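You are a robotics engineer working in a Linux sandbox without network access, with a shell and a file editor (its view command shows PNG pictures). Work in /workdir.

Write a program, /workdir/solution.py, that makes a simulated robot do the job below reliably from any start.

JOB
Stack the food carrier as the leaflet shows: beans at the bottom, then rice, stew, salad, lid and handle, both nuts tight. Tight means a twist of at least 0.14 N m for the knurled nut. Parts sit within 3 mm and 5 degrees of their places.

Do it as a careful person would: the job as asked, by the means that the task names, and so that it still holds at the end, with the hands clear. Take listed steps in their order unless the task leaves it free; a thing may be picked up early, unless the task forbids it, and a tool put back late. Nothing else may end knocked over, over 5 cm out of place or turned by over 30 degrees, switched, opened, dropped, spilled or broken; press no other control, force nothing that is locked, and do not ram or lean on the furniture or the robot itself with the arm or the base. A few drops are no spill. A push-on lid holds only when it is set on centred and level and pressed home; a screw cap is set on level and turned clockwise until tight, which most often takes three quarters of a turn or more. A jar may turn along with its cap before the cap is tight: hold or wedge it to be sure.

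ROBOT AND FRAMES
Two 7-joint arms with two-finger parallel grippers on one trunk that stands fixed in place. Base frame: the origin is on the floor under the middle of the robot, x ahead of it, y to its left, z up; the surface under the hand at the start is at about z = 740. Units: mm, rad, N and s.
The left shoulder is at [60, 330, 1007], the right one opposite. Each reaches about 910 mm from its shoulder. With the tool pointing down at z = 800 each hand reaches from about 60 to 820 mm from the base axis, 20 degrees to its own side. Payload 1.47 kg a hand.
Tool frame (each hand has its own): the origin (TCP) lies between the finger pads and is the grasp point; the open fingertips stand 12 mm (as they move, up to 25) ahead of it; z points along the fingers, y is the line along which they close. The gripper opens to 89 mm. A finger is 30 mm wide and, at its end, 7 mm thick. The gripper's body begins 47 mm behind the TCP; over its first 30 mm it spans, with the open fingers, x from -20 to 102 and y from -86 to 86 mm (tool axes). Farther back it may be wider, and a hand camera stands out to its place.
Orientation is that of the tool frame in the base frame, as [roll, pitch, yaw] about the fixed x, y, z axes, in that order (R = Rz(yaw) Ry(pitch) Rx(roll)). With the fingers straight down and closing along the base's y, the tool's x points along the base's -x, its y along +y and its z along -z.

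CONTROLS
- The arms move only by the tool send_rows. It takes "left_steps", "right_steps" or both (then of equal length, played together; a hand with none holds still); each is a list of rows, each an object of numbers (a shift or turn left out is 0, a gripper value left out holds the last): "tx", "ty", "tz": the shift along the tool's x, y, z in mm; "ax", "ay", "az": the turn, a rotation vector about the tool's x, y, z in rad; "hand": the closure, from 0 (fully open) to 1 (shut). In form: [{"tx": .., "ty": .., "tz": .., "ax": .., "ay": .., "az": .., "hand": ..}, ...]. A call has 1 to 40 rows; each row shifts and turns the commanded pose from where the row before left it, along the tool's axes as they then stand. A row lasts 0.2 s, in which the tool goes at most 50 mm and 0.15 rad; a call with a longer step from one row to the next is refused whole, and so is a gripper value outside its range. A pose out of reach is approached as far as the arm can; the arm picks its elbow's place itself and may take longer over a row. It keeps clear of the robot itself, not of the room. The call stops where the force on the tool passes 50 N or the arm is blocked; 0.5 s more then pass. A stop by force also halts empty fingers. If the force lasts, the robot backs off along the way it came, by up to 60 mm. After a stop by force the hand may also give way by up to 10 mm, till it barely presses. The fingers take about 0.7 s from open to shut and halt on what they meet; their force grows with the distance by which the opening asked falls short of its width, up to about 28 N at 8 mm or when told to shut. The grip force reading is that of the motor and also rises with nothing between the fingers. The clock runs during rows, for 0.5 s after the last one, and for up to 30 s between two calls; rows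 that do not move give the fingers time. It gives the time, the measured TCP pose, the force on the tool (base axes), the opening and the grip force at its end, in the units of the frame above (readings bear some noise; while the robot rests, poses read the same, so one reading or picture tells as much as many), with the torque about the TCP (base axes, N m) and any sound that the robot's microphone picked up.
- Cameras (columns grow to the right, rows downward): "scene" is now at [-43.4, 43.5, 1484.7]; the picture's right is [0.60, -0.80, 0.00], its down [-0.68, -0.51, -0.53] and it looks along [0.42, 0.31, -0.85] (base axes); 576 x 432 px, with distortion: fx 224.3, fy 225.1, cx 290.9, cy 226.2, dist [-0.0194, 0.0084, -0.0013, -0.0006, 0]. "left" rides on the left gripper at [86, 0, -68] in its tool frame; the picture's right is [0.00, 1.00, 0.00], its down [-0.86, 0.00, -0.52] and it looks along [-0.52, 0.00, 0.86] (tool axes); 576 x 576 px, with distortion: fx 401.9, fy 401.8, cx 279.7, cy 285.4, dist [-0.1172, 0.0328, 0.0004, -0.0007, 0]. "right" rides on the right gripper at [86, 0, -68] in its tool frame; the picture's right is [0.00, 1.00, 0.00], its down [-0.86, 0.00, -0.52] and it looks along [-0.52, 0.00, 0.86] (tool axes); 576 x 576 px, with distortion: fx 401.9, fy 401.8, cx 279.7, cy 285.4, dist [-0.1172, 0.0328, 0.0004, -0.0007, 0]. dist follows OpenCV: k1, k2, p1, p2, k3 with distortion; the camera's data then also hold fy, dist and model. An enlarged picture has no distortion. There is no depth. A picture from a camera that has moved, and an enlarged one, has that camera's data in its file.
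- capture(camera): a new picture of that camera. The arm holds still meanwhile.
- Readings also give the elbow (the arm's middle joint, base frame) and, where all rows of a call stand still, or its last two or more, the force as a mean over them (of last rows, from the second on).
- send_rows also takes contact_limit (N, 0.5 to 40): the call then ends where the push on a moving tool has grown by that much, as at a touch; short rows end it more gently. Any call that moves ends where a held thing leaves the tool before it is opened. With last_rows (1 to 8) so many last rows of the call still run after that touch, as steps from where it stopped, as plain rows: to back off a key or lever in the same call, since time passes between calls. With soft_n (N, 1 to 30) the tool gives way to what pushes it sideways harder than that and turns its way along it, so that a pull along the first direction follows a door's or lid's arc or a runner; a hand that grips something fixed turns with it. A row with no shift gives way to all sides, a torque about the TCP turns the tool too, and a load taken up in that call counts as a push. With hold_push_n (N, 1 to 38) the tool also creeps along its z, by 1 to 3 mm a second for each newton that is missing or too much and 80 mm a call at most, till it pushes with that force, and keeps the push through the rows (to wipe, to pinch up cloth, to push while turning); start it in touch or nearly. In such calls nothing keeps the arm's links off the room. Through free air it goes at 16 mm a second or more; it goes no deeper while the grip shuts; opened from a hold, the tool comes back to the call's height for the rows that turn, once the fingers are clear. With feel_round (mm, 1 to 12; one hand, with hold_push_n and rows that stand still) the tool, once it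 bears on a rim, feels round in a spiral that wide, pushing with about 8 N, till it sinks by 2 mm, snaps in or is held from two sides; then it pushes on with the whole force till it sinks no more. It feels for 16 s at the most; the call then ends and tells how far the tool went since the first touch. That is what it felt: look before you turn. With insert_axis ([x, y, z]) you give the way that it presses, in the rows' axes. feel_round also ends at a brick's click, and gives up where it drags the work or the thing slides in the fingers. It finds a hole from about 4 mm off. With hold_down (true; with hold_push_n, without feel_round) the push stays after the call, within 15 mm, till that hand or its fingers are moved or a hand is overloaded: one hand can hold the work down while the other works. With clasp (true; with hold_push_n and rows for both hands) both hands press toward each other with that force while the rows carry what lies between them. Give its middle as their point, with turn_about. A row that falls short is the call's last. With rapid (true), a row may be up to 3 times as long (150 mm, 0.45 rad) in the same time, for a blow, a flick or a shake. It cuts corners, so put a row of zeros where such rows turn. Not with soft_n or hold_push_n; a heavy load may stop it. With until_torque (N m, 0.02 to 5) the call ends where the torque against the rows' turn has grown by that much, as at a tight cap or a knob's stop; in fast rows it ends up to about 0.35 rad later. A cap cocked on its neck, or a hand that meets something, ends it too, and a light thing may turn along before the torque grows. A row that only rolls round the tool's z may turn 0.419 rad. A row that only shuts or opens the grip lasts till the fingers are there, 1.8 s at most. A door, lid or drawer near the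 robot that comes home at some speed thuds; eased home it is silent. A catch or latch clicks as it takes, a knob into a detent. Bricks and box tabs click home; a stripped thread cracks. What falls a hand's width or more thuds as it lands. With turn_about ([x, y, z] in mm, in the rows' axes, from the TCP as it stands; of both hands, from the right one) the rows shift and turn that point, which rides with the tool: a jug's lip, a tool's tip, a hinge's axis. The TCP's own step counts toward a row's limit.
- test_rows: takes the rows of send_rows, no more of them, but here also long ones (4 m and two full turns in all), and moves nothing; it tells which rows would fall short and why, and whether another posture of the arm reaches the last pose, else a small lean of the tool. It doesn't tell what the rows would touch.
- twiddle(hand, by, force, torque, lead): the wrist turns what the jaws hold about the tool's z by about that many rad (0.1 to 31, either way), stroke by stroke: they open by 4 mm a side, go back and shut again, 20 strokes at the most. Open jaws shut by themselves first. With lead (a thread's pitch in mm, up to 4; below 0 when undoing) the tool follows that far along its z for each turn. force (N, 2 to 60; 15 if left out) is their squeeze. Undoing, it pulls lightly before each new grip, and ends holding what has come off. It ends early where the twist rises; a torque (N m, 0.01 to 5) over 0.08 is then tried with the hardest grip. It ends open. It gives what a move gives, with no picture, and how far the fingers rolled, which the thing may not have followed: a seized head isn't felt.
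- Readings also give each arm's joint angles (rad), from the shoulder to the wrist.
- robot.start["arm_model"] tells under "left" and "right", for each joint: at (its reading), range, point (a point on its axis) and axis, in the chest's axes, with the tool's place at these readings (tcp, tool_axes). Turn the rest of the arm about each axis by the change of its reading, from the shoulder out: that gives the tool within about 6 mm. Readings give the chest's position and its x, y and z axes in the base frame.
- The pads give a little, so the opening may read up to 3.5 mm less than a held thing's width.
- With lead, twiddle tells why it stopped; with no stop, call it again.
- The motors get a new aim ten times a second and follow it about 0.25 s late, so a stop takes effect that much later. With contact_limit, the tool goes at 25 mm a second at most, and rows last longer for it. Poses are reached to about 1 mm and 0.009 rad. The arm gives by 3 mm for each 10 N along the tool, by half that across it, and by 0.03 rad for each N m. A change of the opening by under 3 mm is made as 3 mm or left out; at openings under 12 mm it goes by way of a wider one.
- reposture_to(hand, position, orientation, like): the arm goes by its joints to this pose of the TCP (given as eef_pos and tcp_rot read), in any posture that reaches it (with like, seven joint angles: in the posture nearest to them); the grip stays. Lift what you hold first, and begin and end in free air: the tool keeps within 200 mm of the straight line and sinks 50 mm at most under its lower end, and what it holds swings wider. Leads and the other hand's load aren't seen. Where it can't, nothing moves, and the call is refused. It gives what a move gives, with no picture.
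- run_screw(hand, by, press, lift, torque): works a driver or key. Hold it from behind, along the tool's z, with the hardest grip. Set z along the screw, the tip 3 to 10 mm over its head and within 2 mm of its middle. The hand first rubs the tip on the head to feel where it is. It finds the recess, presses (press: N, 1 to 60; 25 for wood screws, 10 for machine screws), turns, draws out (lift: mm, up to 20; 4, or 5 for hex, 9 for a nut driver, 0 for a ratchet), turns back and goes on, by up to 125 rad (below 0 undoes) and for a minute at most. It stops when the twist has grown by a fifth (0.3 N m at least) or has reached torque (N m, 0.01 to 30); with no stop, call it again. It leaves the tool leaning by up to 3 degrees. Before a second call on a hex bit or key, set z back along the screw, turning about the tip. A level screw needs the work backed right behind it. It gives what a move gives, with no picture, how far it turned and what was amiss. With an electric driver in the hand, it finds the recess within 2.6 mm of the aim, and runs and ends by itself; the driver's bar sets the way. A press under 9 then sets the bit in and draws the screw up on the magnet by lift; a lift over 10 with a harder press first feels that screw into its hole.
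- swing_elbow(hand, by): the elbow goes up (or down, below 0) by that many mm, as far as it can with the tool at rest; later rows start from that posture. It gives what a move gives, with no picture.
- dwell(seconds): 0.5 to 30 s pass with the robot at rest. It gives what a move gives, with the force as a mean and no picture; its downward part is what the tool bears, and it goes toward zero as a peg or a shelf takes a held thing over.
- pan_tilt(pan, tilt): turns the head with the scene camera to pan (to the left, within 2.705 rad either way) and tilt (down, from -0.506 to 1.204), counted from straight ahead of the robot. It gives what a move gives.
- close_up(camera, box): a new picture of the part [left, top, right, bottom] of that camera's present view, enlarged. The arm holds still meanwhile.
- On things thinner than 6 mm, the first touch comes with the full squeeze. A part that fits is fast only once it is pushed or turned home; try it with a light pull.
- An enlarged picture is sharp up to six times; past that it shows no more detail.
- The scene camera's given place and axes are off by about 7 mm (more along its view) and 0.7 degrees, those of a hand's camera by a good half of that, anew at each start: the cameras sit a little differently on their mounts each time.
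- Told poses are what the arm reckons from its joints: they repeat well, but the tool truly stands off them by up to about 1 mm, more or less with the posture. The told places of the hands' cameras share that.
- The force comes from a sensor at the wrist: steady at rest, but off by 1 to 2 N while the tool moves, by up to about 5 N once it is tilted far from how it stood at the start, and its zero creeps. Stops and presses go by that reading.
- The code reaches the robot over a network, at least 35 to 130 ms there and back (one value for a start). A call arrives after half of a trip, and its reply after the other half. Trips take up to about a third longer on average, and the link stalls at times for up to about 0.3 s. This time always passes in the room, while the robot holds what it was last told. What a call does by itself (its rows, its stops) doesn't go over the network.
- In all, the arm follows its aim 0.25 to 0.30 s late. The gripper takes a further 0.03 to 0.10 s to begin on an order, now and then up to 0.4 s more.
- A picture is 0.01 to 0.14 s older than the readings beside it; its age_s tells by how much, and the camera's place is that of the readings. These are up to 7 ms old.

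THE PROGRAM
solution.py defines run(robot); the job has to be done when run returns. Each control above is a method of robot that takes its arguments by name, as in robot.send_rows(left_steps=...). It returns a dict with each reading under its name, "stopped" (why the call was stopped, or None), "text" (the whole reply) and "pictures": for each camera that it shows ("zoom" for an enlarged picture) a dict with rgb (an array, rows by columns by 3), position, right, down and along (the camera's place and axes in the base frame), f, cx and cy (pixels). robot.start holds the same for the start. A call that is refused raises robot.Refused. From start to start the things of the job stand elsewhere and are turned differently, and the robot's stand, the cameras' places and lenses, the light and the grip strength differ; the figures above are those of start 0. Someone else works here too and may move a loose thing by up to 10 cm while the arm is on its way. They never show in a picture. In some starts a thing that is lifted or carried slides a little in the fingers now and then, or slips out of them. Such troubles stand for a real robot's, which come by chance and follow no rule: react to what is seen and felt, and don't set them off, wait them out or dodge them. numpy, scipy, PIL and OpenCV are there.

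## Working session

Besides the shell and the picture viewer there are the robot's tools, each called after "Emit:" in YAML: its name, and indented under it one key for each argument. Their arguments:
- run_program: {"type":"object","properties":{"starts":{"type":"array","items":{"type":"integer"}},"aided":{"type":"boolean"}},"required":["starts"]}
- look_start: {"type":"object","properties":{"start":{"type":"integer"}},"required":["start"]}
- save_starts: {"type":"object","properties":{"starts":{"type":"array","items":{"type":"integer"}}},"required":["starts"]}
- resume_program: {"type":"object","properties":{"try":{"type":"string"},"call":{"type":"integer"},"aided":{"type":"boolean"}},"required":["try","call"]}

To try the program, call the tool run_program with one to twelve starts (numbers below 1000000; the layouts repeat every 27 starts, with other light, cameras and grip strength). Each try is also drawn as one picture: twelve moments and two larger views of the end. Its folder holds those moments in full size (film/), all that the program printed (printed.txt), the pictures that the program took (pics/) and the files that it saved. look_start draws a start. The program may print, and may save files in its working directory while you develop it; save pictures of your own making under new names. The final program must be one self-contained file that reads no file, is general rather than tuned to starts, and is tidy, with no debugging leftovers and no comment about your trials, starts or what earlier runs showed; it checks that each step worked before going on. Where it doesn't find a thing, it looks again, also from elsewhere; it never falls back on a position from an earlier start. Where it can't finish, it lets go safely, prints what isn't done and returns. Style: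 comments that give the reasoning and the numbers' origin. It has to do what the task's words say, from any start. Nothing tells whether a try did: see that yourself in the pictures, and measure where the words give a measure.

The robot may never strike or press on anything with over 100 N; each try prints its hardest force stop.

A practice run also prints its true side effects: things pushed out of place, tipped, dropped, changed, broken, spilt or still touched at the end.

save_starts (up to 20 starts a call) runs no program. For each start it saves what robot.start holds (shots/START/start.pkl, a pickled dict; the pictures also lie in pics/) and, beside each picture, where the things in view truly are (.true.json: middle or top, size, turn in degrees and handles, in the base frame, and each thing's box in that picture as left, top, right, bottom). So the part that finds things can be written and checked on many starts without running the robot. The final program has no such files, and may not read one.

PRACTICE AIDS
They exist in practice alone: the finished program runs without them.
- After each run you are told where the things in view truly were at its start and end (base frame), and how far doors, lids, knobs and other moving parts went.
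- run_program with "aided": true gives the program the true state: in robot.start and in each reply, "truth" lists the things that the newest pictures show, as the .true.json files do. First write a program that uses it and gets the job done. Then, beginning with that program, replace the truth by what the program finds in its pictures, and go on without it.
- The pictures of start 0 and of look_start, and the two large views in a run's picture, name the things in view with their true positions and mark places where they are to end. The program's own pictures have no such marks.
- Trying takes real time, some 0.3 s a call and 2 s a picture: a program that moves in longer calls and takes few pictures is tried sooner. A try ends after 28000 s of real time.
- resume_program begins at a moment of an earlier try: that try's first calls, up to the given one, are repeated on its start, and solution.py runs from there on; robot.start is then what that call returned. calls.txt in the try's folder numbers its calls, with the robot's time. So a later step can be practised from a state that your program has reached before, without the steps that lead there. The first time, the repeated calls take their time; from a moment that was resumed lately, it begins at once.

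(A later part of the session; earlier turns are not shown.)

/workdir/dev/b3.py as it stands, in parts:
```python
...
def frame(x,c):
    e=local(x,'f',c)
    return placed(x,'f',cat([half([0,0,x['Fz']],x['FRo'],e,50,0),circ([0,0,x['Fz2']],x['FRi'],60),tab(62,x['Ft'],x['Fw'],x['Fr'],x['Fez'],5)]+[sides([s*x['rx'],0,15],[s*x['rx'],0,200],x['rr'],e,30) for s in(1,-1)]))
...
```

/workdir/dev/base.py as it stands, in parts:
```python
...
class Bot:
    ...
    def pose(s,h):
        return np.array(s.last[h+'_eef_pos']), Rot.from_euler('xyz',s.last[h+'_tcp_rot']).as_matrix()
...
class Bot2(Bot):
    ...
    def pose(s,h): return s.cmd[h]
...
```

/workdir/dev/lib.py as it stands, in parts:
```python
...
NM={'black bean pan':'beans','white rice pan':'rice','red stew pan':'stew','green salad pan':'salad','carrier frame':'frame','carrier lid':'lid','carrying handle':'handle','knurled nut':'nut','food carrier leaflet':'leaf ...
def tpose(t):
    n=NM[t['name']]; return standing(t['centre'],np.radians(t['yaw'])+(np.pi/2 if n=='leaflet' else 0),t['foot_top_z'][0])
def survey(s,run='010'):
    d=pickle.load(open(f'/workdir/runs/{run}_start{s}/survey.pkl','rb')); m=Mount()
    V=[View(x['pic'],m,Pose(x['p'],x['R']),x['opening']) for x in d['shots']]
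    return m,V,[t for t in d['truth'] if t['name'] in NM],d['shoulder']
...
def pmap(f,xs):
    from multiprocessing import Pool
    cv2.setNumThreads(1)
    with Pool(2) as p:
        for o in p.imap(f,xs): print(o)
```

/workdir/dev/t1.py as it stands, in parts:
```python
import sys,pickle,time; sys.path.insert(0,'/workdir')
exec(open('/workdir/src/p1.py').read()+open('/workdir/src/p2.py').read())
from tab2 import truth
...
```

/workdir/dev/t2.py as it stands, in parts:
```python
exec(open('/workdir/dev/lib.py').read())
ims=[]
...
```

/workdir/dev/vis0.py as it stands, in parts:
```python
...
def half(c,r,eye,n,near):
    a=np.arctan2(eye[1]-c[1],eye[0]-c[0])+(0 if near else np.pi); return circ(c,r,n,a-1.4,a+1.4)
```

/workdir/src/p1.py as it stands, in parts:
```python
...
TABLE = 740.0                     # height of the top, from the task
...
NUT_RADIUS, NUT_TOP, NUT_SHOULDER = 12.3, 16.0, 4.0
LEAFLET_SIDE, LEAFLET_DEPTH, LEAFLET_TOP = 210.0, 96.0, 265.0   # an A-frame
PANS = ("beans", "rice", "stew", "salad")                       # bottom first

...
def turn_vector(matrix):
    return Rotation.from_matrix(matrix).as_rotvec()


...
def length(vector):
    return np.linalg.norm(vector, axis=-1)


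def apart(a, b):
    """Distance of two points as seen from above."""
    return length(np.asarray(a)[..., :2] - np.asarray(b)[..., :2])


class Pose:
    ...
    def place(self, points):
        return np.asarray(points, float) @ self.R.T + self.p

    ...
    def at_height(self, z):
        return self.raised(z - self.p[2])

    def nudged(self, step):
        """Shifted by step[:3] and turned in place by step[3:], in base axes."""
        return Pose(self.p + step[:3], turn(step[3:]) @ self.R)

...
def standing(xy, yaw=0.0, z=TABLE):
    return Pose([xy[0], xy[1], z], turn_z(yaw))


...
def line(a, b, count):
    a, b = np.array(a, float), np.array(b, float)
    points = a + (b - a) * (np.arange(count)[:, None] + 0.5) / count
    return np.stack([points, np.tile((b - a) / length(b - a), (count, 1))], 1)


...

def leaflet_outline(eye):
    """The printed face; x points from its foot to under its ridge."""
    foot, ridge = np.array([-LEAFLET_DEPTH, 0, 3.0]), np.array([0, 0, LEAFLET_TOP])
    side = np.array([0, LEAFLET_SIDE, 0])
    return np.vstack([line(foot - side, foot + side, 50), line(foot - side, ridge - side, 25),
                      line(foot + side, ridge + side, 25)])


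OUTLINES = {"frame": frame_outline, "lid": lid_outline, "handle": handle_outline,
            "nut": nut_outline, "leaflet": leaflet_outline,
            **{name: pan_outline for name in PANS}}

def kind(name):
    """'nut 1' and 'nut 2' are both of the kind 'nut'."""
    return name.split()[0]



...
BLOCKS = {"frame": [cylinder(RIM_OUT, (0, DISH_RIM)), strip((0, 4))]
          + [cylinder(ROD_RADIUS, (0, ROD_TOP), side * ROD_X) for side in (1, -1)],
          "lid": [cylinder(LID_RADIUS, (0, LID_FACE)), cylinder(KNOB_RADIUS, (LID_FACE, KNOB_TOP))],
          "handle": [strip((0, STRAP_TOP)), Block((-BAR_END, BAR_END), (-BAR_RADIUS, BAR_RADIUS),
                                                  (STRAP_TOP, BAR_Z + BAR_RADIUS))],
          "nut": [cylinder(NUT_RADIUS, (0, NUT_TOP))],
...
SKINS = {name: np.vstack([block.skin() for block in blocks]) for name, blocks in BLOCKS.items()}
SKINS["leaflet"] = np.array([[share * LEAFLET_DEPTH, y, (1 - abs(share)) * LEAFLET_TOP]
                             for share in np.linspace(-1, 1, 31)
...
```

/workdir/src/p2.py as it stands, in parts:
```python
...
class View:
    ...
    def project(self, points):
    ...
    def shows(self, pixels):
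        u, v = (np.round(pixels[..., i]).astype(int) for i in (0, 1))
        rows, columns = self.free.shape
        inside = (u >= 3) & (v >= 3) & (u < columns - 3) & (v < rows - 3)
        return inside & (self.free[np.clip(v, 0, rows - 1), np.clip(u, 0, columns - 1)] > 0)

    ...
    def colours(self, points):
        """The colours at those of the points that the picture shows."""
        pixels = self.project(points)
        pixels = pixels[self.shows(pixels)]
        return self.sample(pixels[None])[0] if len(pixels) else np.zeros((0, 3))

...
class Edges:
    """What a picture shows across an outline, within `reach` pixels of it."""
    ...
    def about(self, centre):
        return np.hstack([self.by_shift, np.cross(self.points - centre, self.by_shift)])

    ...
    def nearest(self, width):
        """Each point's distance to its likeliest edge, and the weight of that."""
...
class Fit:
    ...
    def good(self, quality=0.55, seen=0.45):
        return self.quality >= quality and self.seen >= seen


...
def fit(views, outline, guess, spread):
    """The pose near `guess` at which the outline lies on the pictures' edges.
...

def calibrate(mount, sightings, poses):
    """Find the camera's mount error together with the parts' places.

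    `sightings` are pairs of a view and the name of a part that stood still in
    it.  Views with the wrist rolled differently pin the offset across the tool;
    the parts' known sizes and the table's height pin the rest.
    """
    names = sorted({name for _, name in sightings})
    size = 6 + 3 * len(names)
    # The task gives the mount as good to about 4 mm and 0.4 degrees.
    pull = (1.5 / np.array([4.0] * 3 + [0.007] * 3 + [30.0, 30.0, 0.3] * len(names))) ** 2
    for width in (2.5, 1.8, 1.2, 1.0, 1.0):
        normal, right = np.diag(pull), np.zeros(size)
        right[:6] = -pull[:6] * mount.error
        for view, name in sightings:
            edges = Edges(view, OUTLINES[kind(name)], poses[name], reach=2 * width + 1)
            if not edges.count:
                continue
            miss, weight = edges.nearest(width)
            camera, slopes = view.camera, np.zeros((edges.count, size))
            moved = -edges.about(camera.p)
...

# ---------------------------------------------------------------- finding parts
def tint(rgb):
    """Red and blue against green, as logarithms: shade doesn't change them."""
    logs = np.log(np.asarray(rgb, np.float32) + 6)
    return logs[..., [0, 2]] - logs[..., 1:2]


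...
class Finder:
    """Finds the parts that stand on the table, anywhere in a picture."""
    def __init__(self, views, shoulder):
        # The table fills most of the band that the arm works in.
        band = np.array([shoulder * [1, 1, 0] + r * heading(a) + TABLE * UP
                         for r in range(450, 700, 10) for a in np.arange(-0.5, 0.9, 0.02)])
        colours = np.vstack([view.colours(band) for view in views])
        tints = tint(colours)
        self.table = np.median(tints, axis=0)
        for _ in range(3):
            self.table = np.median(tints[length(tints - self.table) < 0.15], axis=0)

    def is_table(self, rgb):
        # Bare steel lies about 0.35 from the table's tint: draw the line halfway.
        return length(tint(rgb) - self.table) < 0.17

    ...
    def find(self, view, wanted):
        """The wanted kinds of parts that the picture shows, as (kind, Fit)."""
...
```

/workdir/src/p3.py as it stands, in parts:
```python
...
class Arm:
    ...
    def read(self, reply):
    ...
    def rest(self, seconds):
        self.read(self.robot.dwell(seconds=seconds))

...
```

View /workdir/pics/m.png

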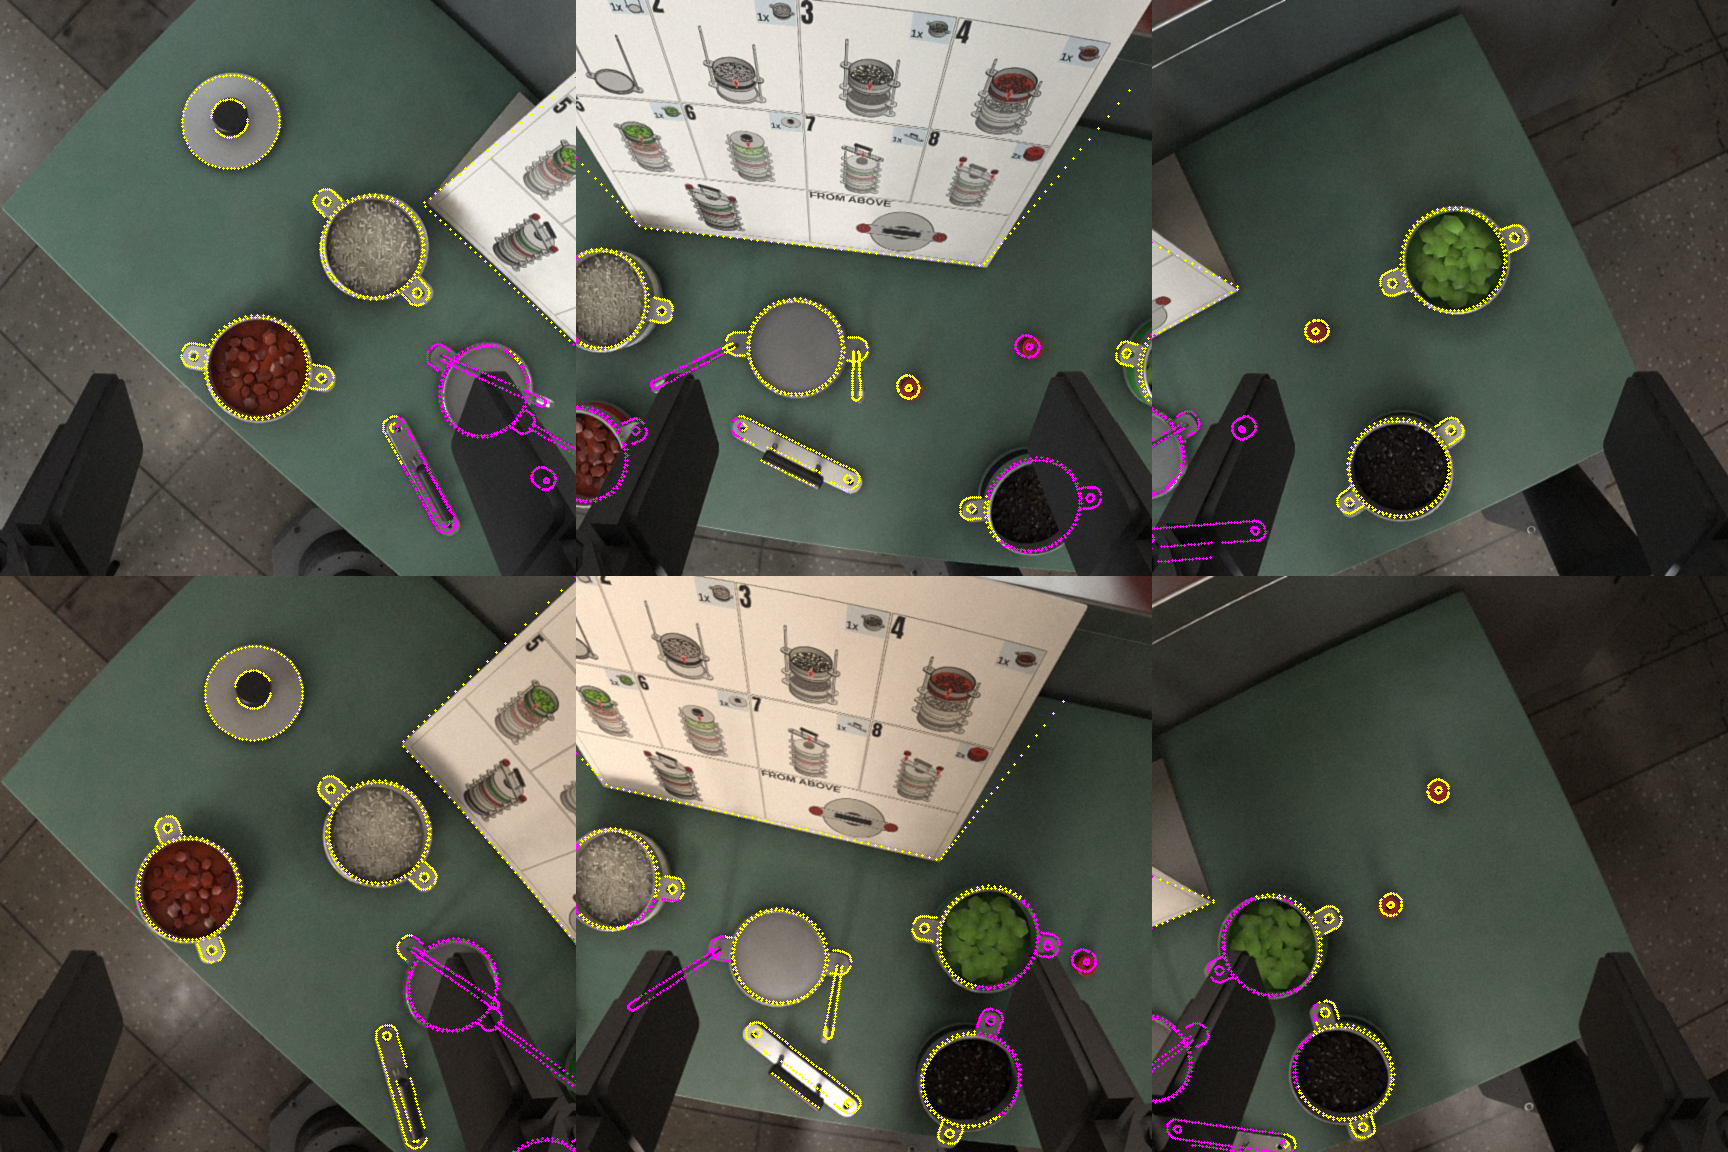

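```bash
cd /workdir; python3 - <<'E'
p=open('src/p1.py').read()
p=p.replace("LEAFLET_SIDE, LEAFLET_DEPTH, LEAFLET_TOP = 210.0, 96.0, 265.0   # an A-frame\n",
"# The leaflet is an A3 sheet that leans back from its foot, on a prop.\nLEAFLET_SIDE, LEAFLET_RIDGE, LEAFLET_PROP = 210.0, np.array([134.0, 0, 265.0]), 193.0\n")
a=p.index('def leaflet_outline'); b=p.index('OUTLINES = ')
p=p[:a]+p[b:]
p=p.replace('''            "nut": nut_outline, "leaflet": leaflet_outline,
            **{name''','''            "nut": nut_outline, **{name''')
a=p.index('SKINS["leaflet"]')
p=p[:a]+'''SKINS["leaflet"] = np.array([foot + share * (LEAFLET_RIDGE - foot) + [0, y, 0]
                             for foot in np.array([[0, 0, 0], [LEAFLET_PROP, 0, 0]])
                             for share in np.linspace(0, 1, 16)
                             for y in np.linspace(-LEAFLET_SIDE, LEAFLET_SIDE, 22)])

'''
open('src/p1.py','w').write(p)
p=open('src/p2.py').read()
p=p.replace('''        tints = tint(colours)
        self.table''','''        self.brightness = np.median(colours.mean(1))
        tints = tint(colours)
        self.table''')
p+='''
    def leaflet(self, views, frame):
        """The middle of the leaflet's foot, its x pointing behind it; or None.

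        It only has to be kept clear of, so a few mm will do: a random search
        for the pose with paper just inside its edges and table just outside.
        """
        def seam(inset):
            up = LEAFLET_RIDGE / length(LEAFLET_RIDGE)
            side = np.array([0, LEAFLET_SIDE - inset, 0])
            return np.vstack([line(inset * up - side, inset * up + side, 12)[:, 0]] + [
                line(s * side, s * side + 150 * up, 4)[:, 0] for s in (1, -1)])

        insets = np.array([-45, -20, -6, 6, 20, 45])
        points, signs = np.vstack([seam(inset) for inset in insets]), np.repeat(np.sign(insets), 20)
        papers = [view.free * np.where(self.is_table(view.smooth), -1, view.smooth.mean(2)
                                       > 1.3 * self.brightness) for view in views]

        def merits(poses):
            spots = np.array([standing(pose, pose[2]).place(points) for pose in poses])
            total = np.zeros(spots.shape[:2])
            for view, paper in zip(views, papers):
                pixels = view.project(spots)
                u, v = np.moveaxis(np.clip(pixels, 0, len(paper) - 1).astype(int), -1, 0)
                total += view.shows(pixels) * paper[v, u] * signs
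            return np.clip(total, -1, 1).mean(1)

        dice, best = np.random.default_rng(0), np.array([[frame.p[0] + 120, frame.p[1], 0.0]])
        for narrow in (1.0, 0.3, 0.1, 0.03):
            poses = best[np.arange(1500) % len(best)] + narrow * dice.normal(size=(1500, 3)) * [90, 130, 0.3]
            best = poses[np.argsort(-merits(poses))[:10]]
        return standing(best[0], best[0, 2]) if merits(best[:1])[0] > 0.45 else None


def sift(found):
    """Of finds that overlap, or are too many of their kind, keep the best."""
    kept = []
    for name, result in sorted(found, key=lambda find: -find[1].quality * find[1].seen ** 0.3):
        same_kind = sum(other == name for other, _ in kept)
        # Two parts' middles are as far apart as their half widths, at least.
        overlaps = any(apart(result.pose.p, pose.p) < 0.8 * (
            BLOCKS[name][0].half[1] + BLOCKS[other][0].half[1]) for other, pose in kept)
        if not overlaps and same_kind < (2 if name == "nut" else 1):
            kept.append((name, result.pose))
    return kept
'''
open('src/p2.py','w').write(p)
E
sed -i "s/return standing(t\['centre'\],np.radians(t\['yaw'\])+(np.pi\/2 if n=='leaflet' else 0),t\['foot_top_z'\]\[0\])/P=standing(t['centre'],np.radians(t['yaw'])+(np.pi\/2 if n=='leaflet' else 0),t['foot_top_z'][0]); return P.shifted(-96.5*P.R[:,0]) if n=='leaflet' else P/" dev/lib.py
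cat > dev/t3.py <<'E'
exec(open('/workdir/dev/lib.py').read())
def work(s):
    m,V,T,sh=survey(s); F=Finder(V[:3],sh); o=f'{s}:'; t0=time.time()
    found=[(v,n,r) for v in V[:3] for n,r in F.find(v,set(NM.values())-{'leaflet'})]
    kept=sift([f[1:] for f in found]); P={}
    for n,p in kept: P[n if n!='nut' else f'nut {1+("nut 1" in P)}']=p.at_height(TABLE)
    t1=time.time()
    S=[(v,k) for v,n,r in found for k in P if kind(k)==n and apart(P[k].p,r.pose.p)<15]
    def err():
        e=[]
        for k,p in P.items():
            t=min((t for t in T if NM[t['name']]==kind(k)),key=lambda t:apart(t['centre'],p.p)); e.append(p.p[:2]-t['centre'][:2])
        return f' n{len(P)} mean{np.mean(e,0).round(1)} max{np.abs(e).max():.1f}'
    o+=err(); calibrate(m,S,P,(6,4,2.5,1.8,1.2,1)); o+=f' {m.error[:3].round(1)} {(m.error[3:]*1000).round(1)}'+err()
    S+=[(v,k) for v in V[3:] for k in P if kind(k)!='nut']
    calibrate(m,S,P,(4,2.5,1.8,1.2,1,1)); o+=f'\n    {m.error[:3].round(1)} {(m.error[3:]*1000).round(1)}'+err(); t2=time.time()
    m.known=True
    for v in V[3:]:
        r=fit([v],frame_outline,P['frame'],np.array([1,1,1,0,0,.01])); o+=f' {(r.pose.p-P["frame"].p).round(1)}q{r.quality:.2f}'
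    L=F.leaflet(V[:3],P['frame']); t=tpose([t for t in T if 'leaflet' in t['name']][0])
    o+=f' leaf {(L.p-t.p).round()} {np.degrees(L.yaw-t.yaw):.1f}' if L else ' NOLEAF'
    return o+f' t {t1-t0:.1f} {t2-t1:.1f} {time.time()-t2:.1f}'
pmap(work,range(12))
E
python3 - <<'E'
p=open('/workdir/src/p2.py').read()
p=p.replace("def calibrate(mount, sightings, poses):","def calibrate(mount, sightings, poses, widths):").replace("    for width in (2.5, 1.8, 1.2, 1.0, 1.0):\n        normal","    for width in widths:\n        normal")
open('/workdir/src/p2.py','w').write(p)
E
OMP_NUM_THREADS=1 python3 dev/t3.py
```

```text
0: n9 mean[2.1 0.5] max3.2 [-0.3  1.1 -1.9] [-3.5 -0.5  0.7] n9 mean[-0.2  0.7] max1.3
    [-0.6  1.6 -1.8] [-2.2  0.4  0.9] n9 mean[-0.1  0.4] max1.0 [-0.  -0.1 -0. ]q0.74 [-0.1  0.  -0.3]q0.80 [ 0.1  0.  -0.1]q0.76 leaf [ 0. -1.  0.] -0.5 t 4.9 0.3 0.3
1: n9 mean[-1. -2.] max3.7 [-2.2 -0.4  6.4] [-1.   3.2  4.2] n9 mean[-0.6 -1.2] max1.7
    [-3.4  0.2  6. ] [1.8 2.3 1.1] n9 mean[-0.2  0.1] max1.1 [-1.2  1.8 -0.3]q0.84 [ 0.   0.1 -0.4]q0.80 [1.5 1.7 0.3]q0.82 leaf [-0.  0.  0.] -1.1 t 4.9 0.2 0.3
2: n9 mean[-1.7  5.8] max7.9 [ 4.1 -1.  -3.4] [-0.7  4.4 -7.7] n9 mean[ 0.1 -0. ] max0.9
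    [ 3.3 -0.8 -3.8] [ 0.7  6.5 -8.4] n9 mean[ 0.6 -0.2] max1.2 [ 0.2  0.1 -0. ]q0.84 [ 0.4 -0.   0.3]q0.85 [ 0.1 -0.2 -0. ]q0.80 leaf [ 2. -1.  0.] -0.4 t 4.5 0.3 0.3
3: n9 mean[1.6 3.9] max5.2 [ 1.7 -0.1 -1.5] [-3.9  2.1 -3. ] n9 mean[0.4 1.6] max2.1
    [ 2.8  1.1 -1.1] [-2.6  2.6 -1.1] n9 mean[-0.2  0.4] max0.9 [ 0.6 -0.8  0.5]q0.81 [-0.1 -0.3 -0.9]q0.84 [-0.2 -0.5 -0.5]q0.81 leaf [ 2. -0.  0.] -0.4 t 4.8 0.3 0.3
4: n9 mean[ 4.2 -1.1] max5.1 [-0.5  3.4  1. ] [-3.8 -7.5  0.8] n9 mean[-0.5  1.8] max2.7
    [-1.5  3.5  0.8] [-3.  -0.7  4.5] n9 mean[-0.1 -0.1] max1.1 [ 1.7 -1.9  0.4]q0.72 [ 0.1 -0.4  0.1]q0.79 [-0.4 -2.  -0.3]q0.83 leaf [3. 2. 0.] -0.2 t 5.3 0.3 0.3
5: n9 mean[-2.   0.6] max4.3 [ 1.2 -1.  -6.5] [-1.2  4.7 -2.5] n9 mean[-0.8 -2.6] max3.5
    [ 0.1 -1.3 -7.2] [ 0.7  6.4 -2.5] n9 mean[ 0.4 -2.4] max3.3 [-0.2  0.  -0.1]q0.71 [-0.1 -0.  -0.5]q0.74 [0.3 0.2 0.2]q0.76 leaf [0. 1. 0.] -1.0 t 4.8 0.3 0.3
6: n9 mean[-1.5  6.4] max7.7 [ 2.6 -3.3  0. ] [-4.3  4.2 -5. ] n9 mean[0.1 2.5] max3.0
    [ 2.5 -3.4  0.6] [-5.5  7.2 -2.7] n9 mean[0.  1.6] max2.4 [ 1.5 -0.5 -0.2]q0.50 [-0.1  0.2 -0.4]q0.90 [0.3 0.1 0.4]q0.44 leaf [-1.  1.  0.] 0.1 t 4.7 0.3 0.3
7: n9 mean[-1.6  1.4] max3.8 [ 1.4 -2.7  4.5] [-1.2  2.3 -2.7] n9 mean[ 0.7 -0.6] max2.4
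    [ 1.2 -2.   4.4] [ 1.1  0.  -5.6] n9 mean[0.8 0.4] max1.5 [ 0.1 -0.   0.2]q0.80 [-0.4  0.1 -0.9]q0.85 [0.1 0.1 0. ]q0.86 leaf [-0.  2.  0.] -0.3 t 4.8 0.3 0.3
8: n9 mean[0.7 0.9] max1.9 [-0.5 -0.1 -2.4] [-4.6  1.6  0.7] n9 mean[-1.   0.5] max2.1
    [-0.6 -0.2 -2.6] [-3.8  4.2  2.7] n9 mean[-0.4 -0.6] max1.0 [ 0.3  0.  -0.3]q0.84 [ 0.3 -0.1 -0.3]q0.89 [ 0.1 -0.2  0. ]q0.85 leaf [ 1. -0.  0.] -1.5 t 5.6 0.3 0.3
9: n9 mean[ 1.  -1.3] max3.0 [-1.7  0.6 -5.2] [-4.1 -4.3  3. ] n9 mean[-1.6  2. ] max3.3
    [-0.3  0.7 -5.6] [-1.6 -3.5  5.8] n9 mean[-0.4  0.6] max1.3 [ 0.3  0.1 -0.6]q0.77 [0.5 0.  0.2]q0.89 [ 0.1 -0.3  0.1]q0.83 leaf [0. 0. 0.] -0.8 t 5.0 0.3 0.4
10: n9 mean[1.  4.6] max6.0 [ 3.1  0.6 -1. ] [-2.4  0.4 -6.1] n9 mean[-0.4  2. ] max2.7
    [ 3.2 -0.1 -1.4] [-2.6  3.9 -3.2] n9 mean[0.4 0.3] max0.9 [ 0.5 -0.9  0.4]q0.80 [-0.3 -0.4 -0.8]q0.81 [ 0.3 -1.9  0.2]q0.79 leaf [2. 2. 0.] -0.8 t 4.9 0.3 0.3
11: n9 mean[-1.9  3.4] max5.4 [ 1.8 -2.3 -3.3] [-0.   4.6 -3.5] n9 mean[0.4 0.3] max1.7
    [ 1.5 -0.4 -3. ] [ 3.5  6.  -2.7] n9 mean[ 0.2 -0. ] max1.3 [ 0.  -0.1 -0.4]q0.79 [-0.1  0.1 -0.3]q0.86 [ 0.2 -0.  -0.2]q0.84 leaf [-1.  3.  0.] -0.2 t 5.3 0.3 0.3
```

```bash
cd /workdir; python3 - <<'E'
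p=open('src/p2.py').read()
a=p.index('def calibrate('); b=p.index('# ---------------------------------------------------------------- finding parts')
p=p[:a]+'''def calibrate(mount, views, poses, doubt):
    """Find the camera's mount error together with the parts' places.

    The parts stood still in all the views.  Views with the wrist rolled
    differently pin the offset across the tool; the parts' known sizes and the
    table's height pin the rest.  `doubt` is the share of the error still left.
    """
    names = sorted(poses)
    size, sightings = 6 + 3 * len(names), []
    for view in views:
        for index, name in enumerate(names):
            outline, pose = OUTLINES[kind(name)], poses[name]
            edges = Edges(view, outline, pose)
            if edges.count < 0.5 * edges.total:
                continue
            # Each picture picks its own edges first, lest all settle on wrong ones.
            seen = fit([view], outline, pose, doubt * np.array([5, 5, 4, 0.007, 0.007, 0.02]))
            if not seen.good(0.65):
                continue
            edges = Edges(view, outline, seen.pose)
            miss, weight = edges.nearest(1.0)
            miss -= edges.by_step @ [*(pose.p - seen.pose.p), *turn_vector(pose.R @ seen.pose.R.T)]
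            camera, slopes = view.camera, np.zeros((edges.count, size))
            moved = -edges.about(camera.p)
            slopes[:, :3], slopes[:, 3:6] = moved[:, :3] @ camera.R, moved[:, 3:] @ camera.R
            slopes[:, 6 + 3 * index:9 + 3 * index] = edges.by_step[:, [0, 1, 5]]
            sightings.append((slopes, miss, weight))
    # The task gives the mount as good to about 4 mm and 0.4 degrees.
    pull = (1.5 / np.array([4.0] * 3 + [0.007] * 3 + [30.0, 30.0, 0.3] * len(names))) ** 2
    step = np.zeros(size)
    for tolerance in (10.0, 2.0, 1.0, 0.7):      # px; sightings that disagree fade out
        normal, right = np.diag(pull), -pull * np.append(mount.error, np.zeros(size - 6))
        for slopes, miss, weight in sightings:
            discord = np.average((miss - slopes @ step) ** 2, weights=weight)
            trusted = slopes.T * weight / (1 + discord / tolerance ** 2) ** 2
            normal, right = normal + trusted @ slopes, right + trusted @ miss
        step = np.linalg.solve(normal, right)
    mount.error = mount.error + step[:6]
    for name, (x, y, yaw) in zip(names, step[6:].reshape(-1, 3)):
        poses[name] = poses[name].nudged(np.array([x, y, 0, 0, 0, yaw]))


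'''+p[b:]
open('src/p2.py','w').write(p)
p=open('dev/t3.py').read()
p=p.replace("o+=err(); calibrate(m,S,P,(6,4,2.5,1.8,1.2,1));","calibrate(m,V,P,1);").replace("calibrate(m,S,P,(4,2.5,1.8,1.2,1,1)); o+=f'\\n   ","calibrate(m,V,P,.3); o+=f'")
p=p.replace("    o+=f' leaf","    if 0: o+=f' leaf")
open('dev/t3.py','w').write(p)
E
OMP_NUM_THREADS=1 python3 dev/t3.py
```

```text
0: [-0.6  1.5 -1.8] [-2.4  0.6  0.9] n9 mean[-0.1  0.4] max1.0 [-0.6  1.5 -1.8] [-2.4  0.5  0.8] n9 mean[-0.1  0.4] max1.0 [-0.  -0.1 -0. ]q0.74 [-0.1  0.  -0.4]q0.81 [ 0.1  0.  -0.2]q0.77 t 4.8 1.1 0.3
1: [-5.7 -0.7  6. ] [0.2 6.5 1.2] n9 mean[-0.   0.4] max1.0 [-5.8 -0.8  6.2] [-0.   6.7  0.9] n9 mean[0.  0.4] max0.9 [-0.1 -0.2  0. ]q0.88 [-0.1  0.1 -0.5]q0.86 [ 0.1  0.  -0.1]q0.88 t 4.9 1.1 0.3
2: [ 3.3 -0.9 -3.5] [ 0.5  6.4 -8.1] n9 mean[ 0.6 -0.2] max1.2 [ 3.4 -0.9 -3.7] [ 0.5  6.4 -8.3] n9 mean[ 0.6 -0.2] max1.2 [-0.   0.2 -0.2]q0.84 [0.2 0.  0.2]q0.85 [-0.  -0.1 -0.1]q0.79 t 4.4 1.1 0.2
3: [ 3.6  1.2 -1.1] [-2.4  1.2 -1.5] n9 mean[-0.2  0.2] max0.9 [ 3.6  1.2 -1. ] [-2.7  1.3 -1.5] n9 mean[-0.3  0.2] max0.9 [ 0.1 -0.   0.4]q0.86 [-0.2 -0.3 -0.9]q0.83 [ 0.1  0.1 -0.4]q0.81 t 5.1 1.2 0.3
4: [0.5 3.3 1.1] [-3.4 -4.2  4.8] n9 mean[ 0.  -0.6] max1.3 [0.6 3.3 1.1] [-3.4 -4.3  4.8] n9 mean[ 0.  -0.6] max1.3 [ 0.1 -0.1  0.1]q0.72 [-0.1 -0.2 -0.1]q0.78 [ 0.1  0.1 -0. ]q0.81 t 4.6 1.3 0.2
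5: [-0.1 -1.3 -7.2] [ 0.9  7.1 -1.9] n9 mean[ 0.4 -2.5] max3.8 [-0.2 -1.2 -7.4] [ 1.1  7.3 -1.8] n9 mean[ 0.4 -2.5] max3.9 [-0.1 -0.1  0. ]q0.71 [-0.2  0.1 -0.5]q0.75 [0.1 0.  0.2]q0.79 t 4.9 1.1 0.2
6: [ 5.9 -3.1  0.1] [-4.4  5.7  1. ] n9 mean[ 0.6 -0.8] max1.3 [ 5.8 -3.1  0.1] [-4.5  6.   1. ] n9 mean[ 0.6 -0.8] max1.3 [-0.1  0.1 -0.3]q0.87 [ 0.1  0.  -0.2]q0.91 [-0.  -0.   0.4]q0.88 t 4.6 1.0 0.3
7: [ 1.3 -2.   4.4] [ 1.1 -0.1 -5.3] n9 mean[0.8 0.4] max1.7 [ 1.3 -2.   4.4] [ 1.1 -0.2 -5.5] n9 mean[0.8 0.4] max1.7 [ 0.  -0.1  0.1]q0.81 [-0.3  0.  -0.8]q0.86 [0.1 0.1 0.1]q0.86 t 4.8 1.1 0.3
8: [-0.4 -0.3 -2.5] [-3.9  3.8  2.7] n9 mean[-0.4 -0.6] max0.9 [-0.4 -0.3 -2.6] [-3.9  3.9  2.9] n9 mean[-0.4 -0.7] max1.0 [ 0.1  0.  -0.3]q0.85 [ 0.2 -0.1 -0.4]q0.90 [ 0.1 -0.1 -0. ]q0.84 t 5.2 1.2 0.3
9: [-0.   0.7 -5.4] [-1.5 -3.8  6.3] n9 mean[-0.3  0.5] max1.3 [-0.1  0.6 -5.5] [-1.6 -3.7  6.3] n9 mean[-0.3  0.5] max1.3 [ 0.   0.2 -0.2]q0.77 [ 0.4 -0.   0.2]q0.89 [-0.  -0.  -0.1]q0.83 t 4.9 1.2 0.3
10: [ 4.2 -0.6 -1.4] [-3.4  2.1 -3.4] n9 mean[0.5 0.2] max0.9 [ 4.1 -0.9 -1.4] [-4.1  2.3 -3.3] n9 mean[0.5 0.1] max0.9 [-0.2 -0.   0.3]q0.79 [-0.1  0.2 -0.7]q0.84 [ 0.1 -0.2  0.1]q0.83 t 4.5 1.1 0.2
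11: [ 1.5 -0.4 -3.1] [ 3.4  5.8 -2.8] n9 mean[ 0.2 -0. ] max1.0 [ 1.5 -0.4 -3. ] [ 3.4  5.8 -2.8] n9 mean[ 0.2 -0. ] max1.0 [ 0.  -0.1 -0.4]q0.80 [-0.1  0.1 -0.4]q0.87 [ 0.2  0.  -0.2]q0.84 t 5.2 1.2 0.3
```

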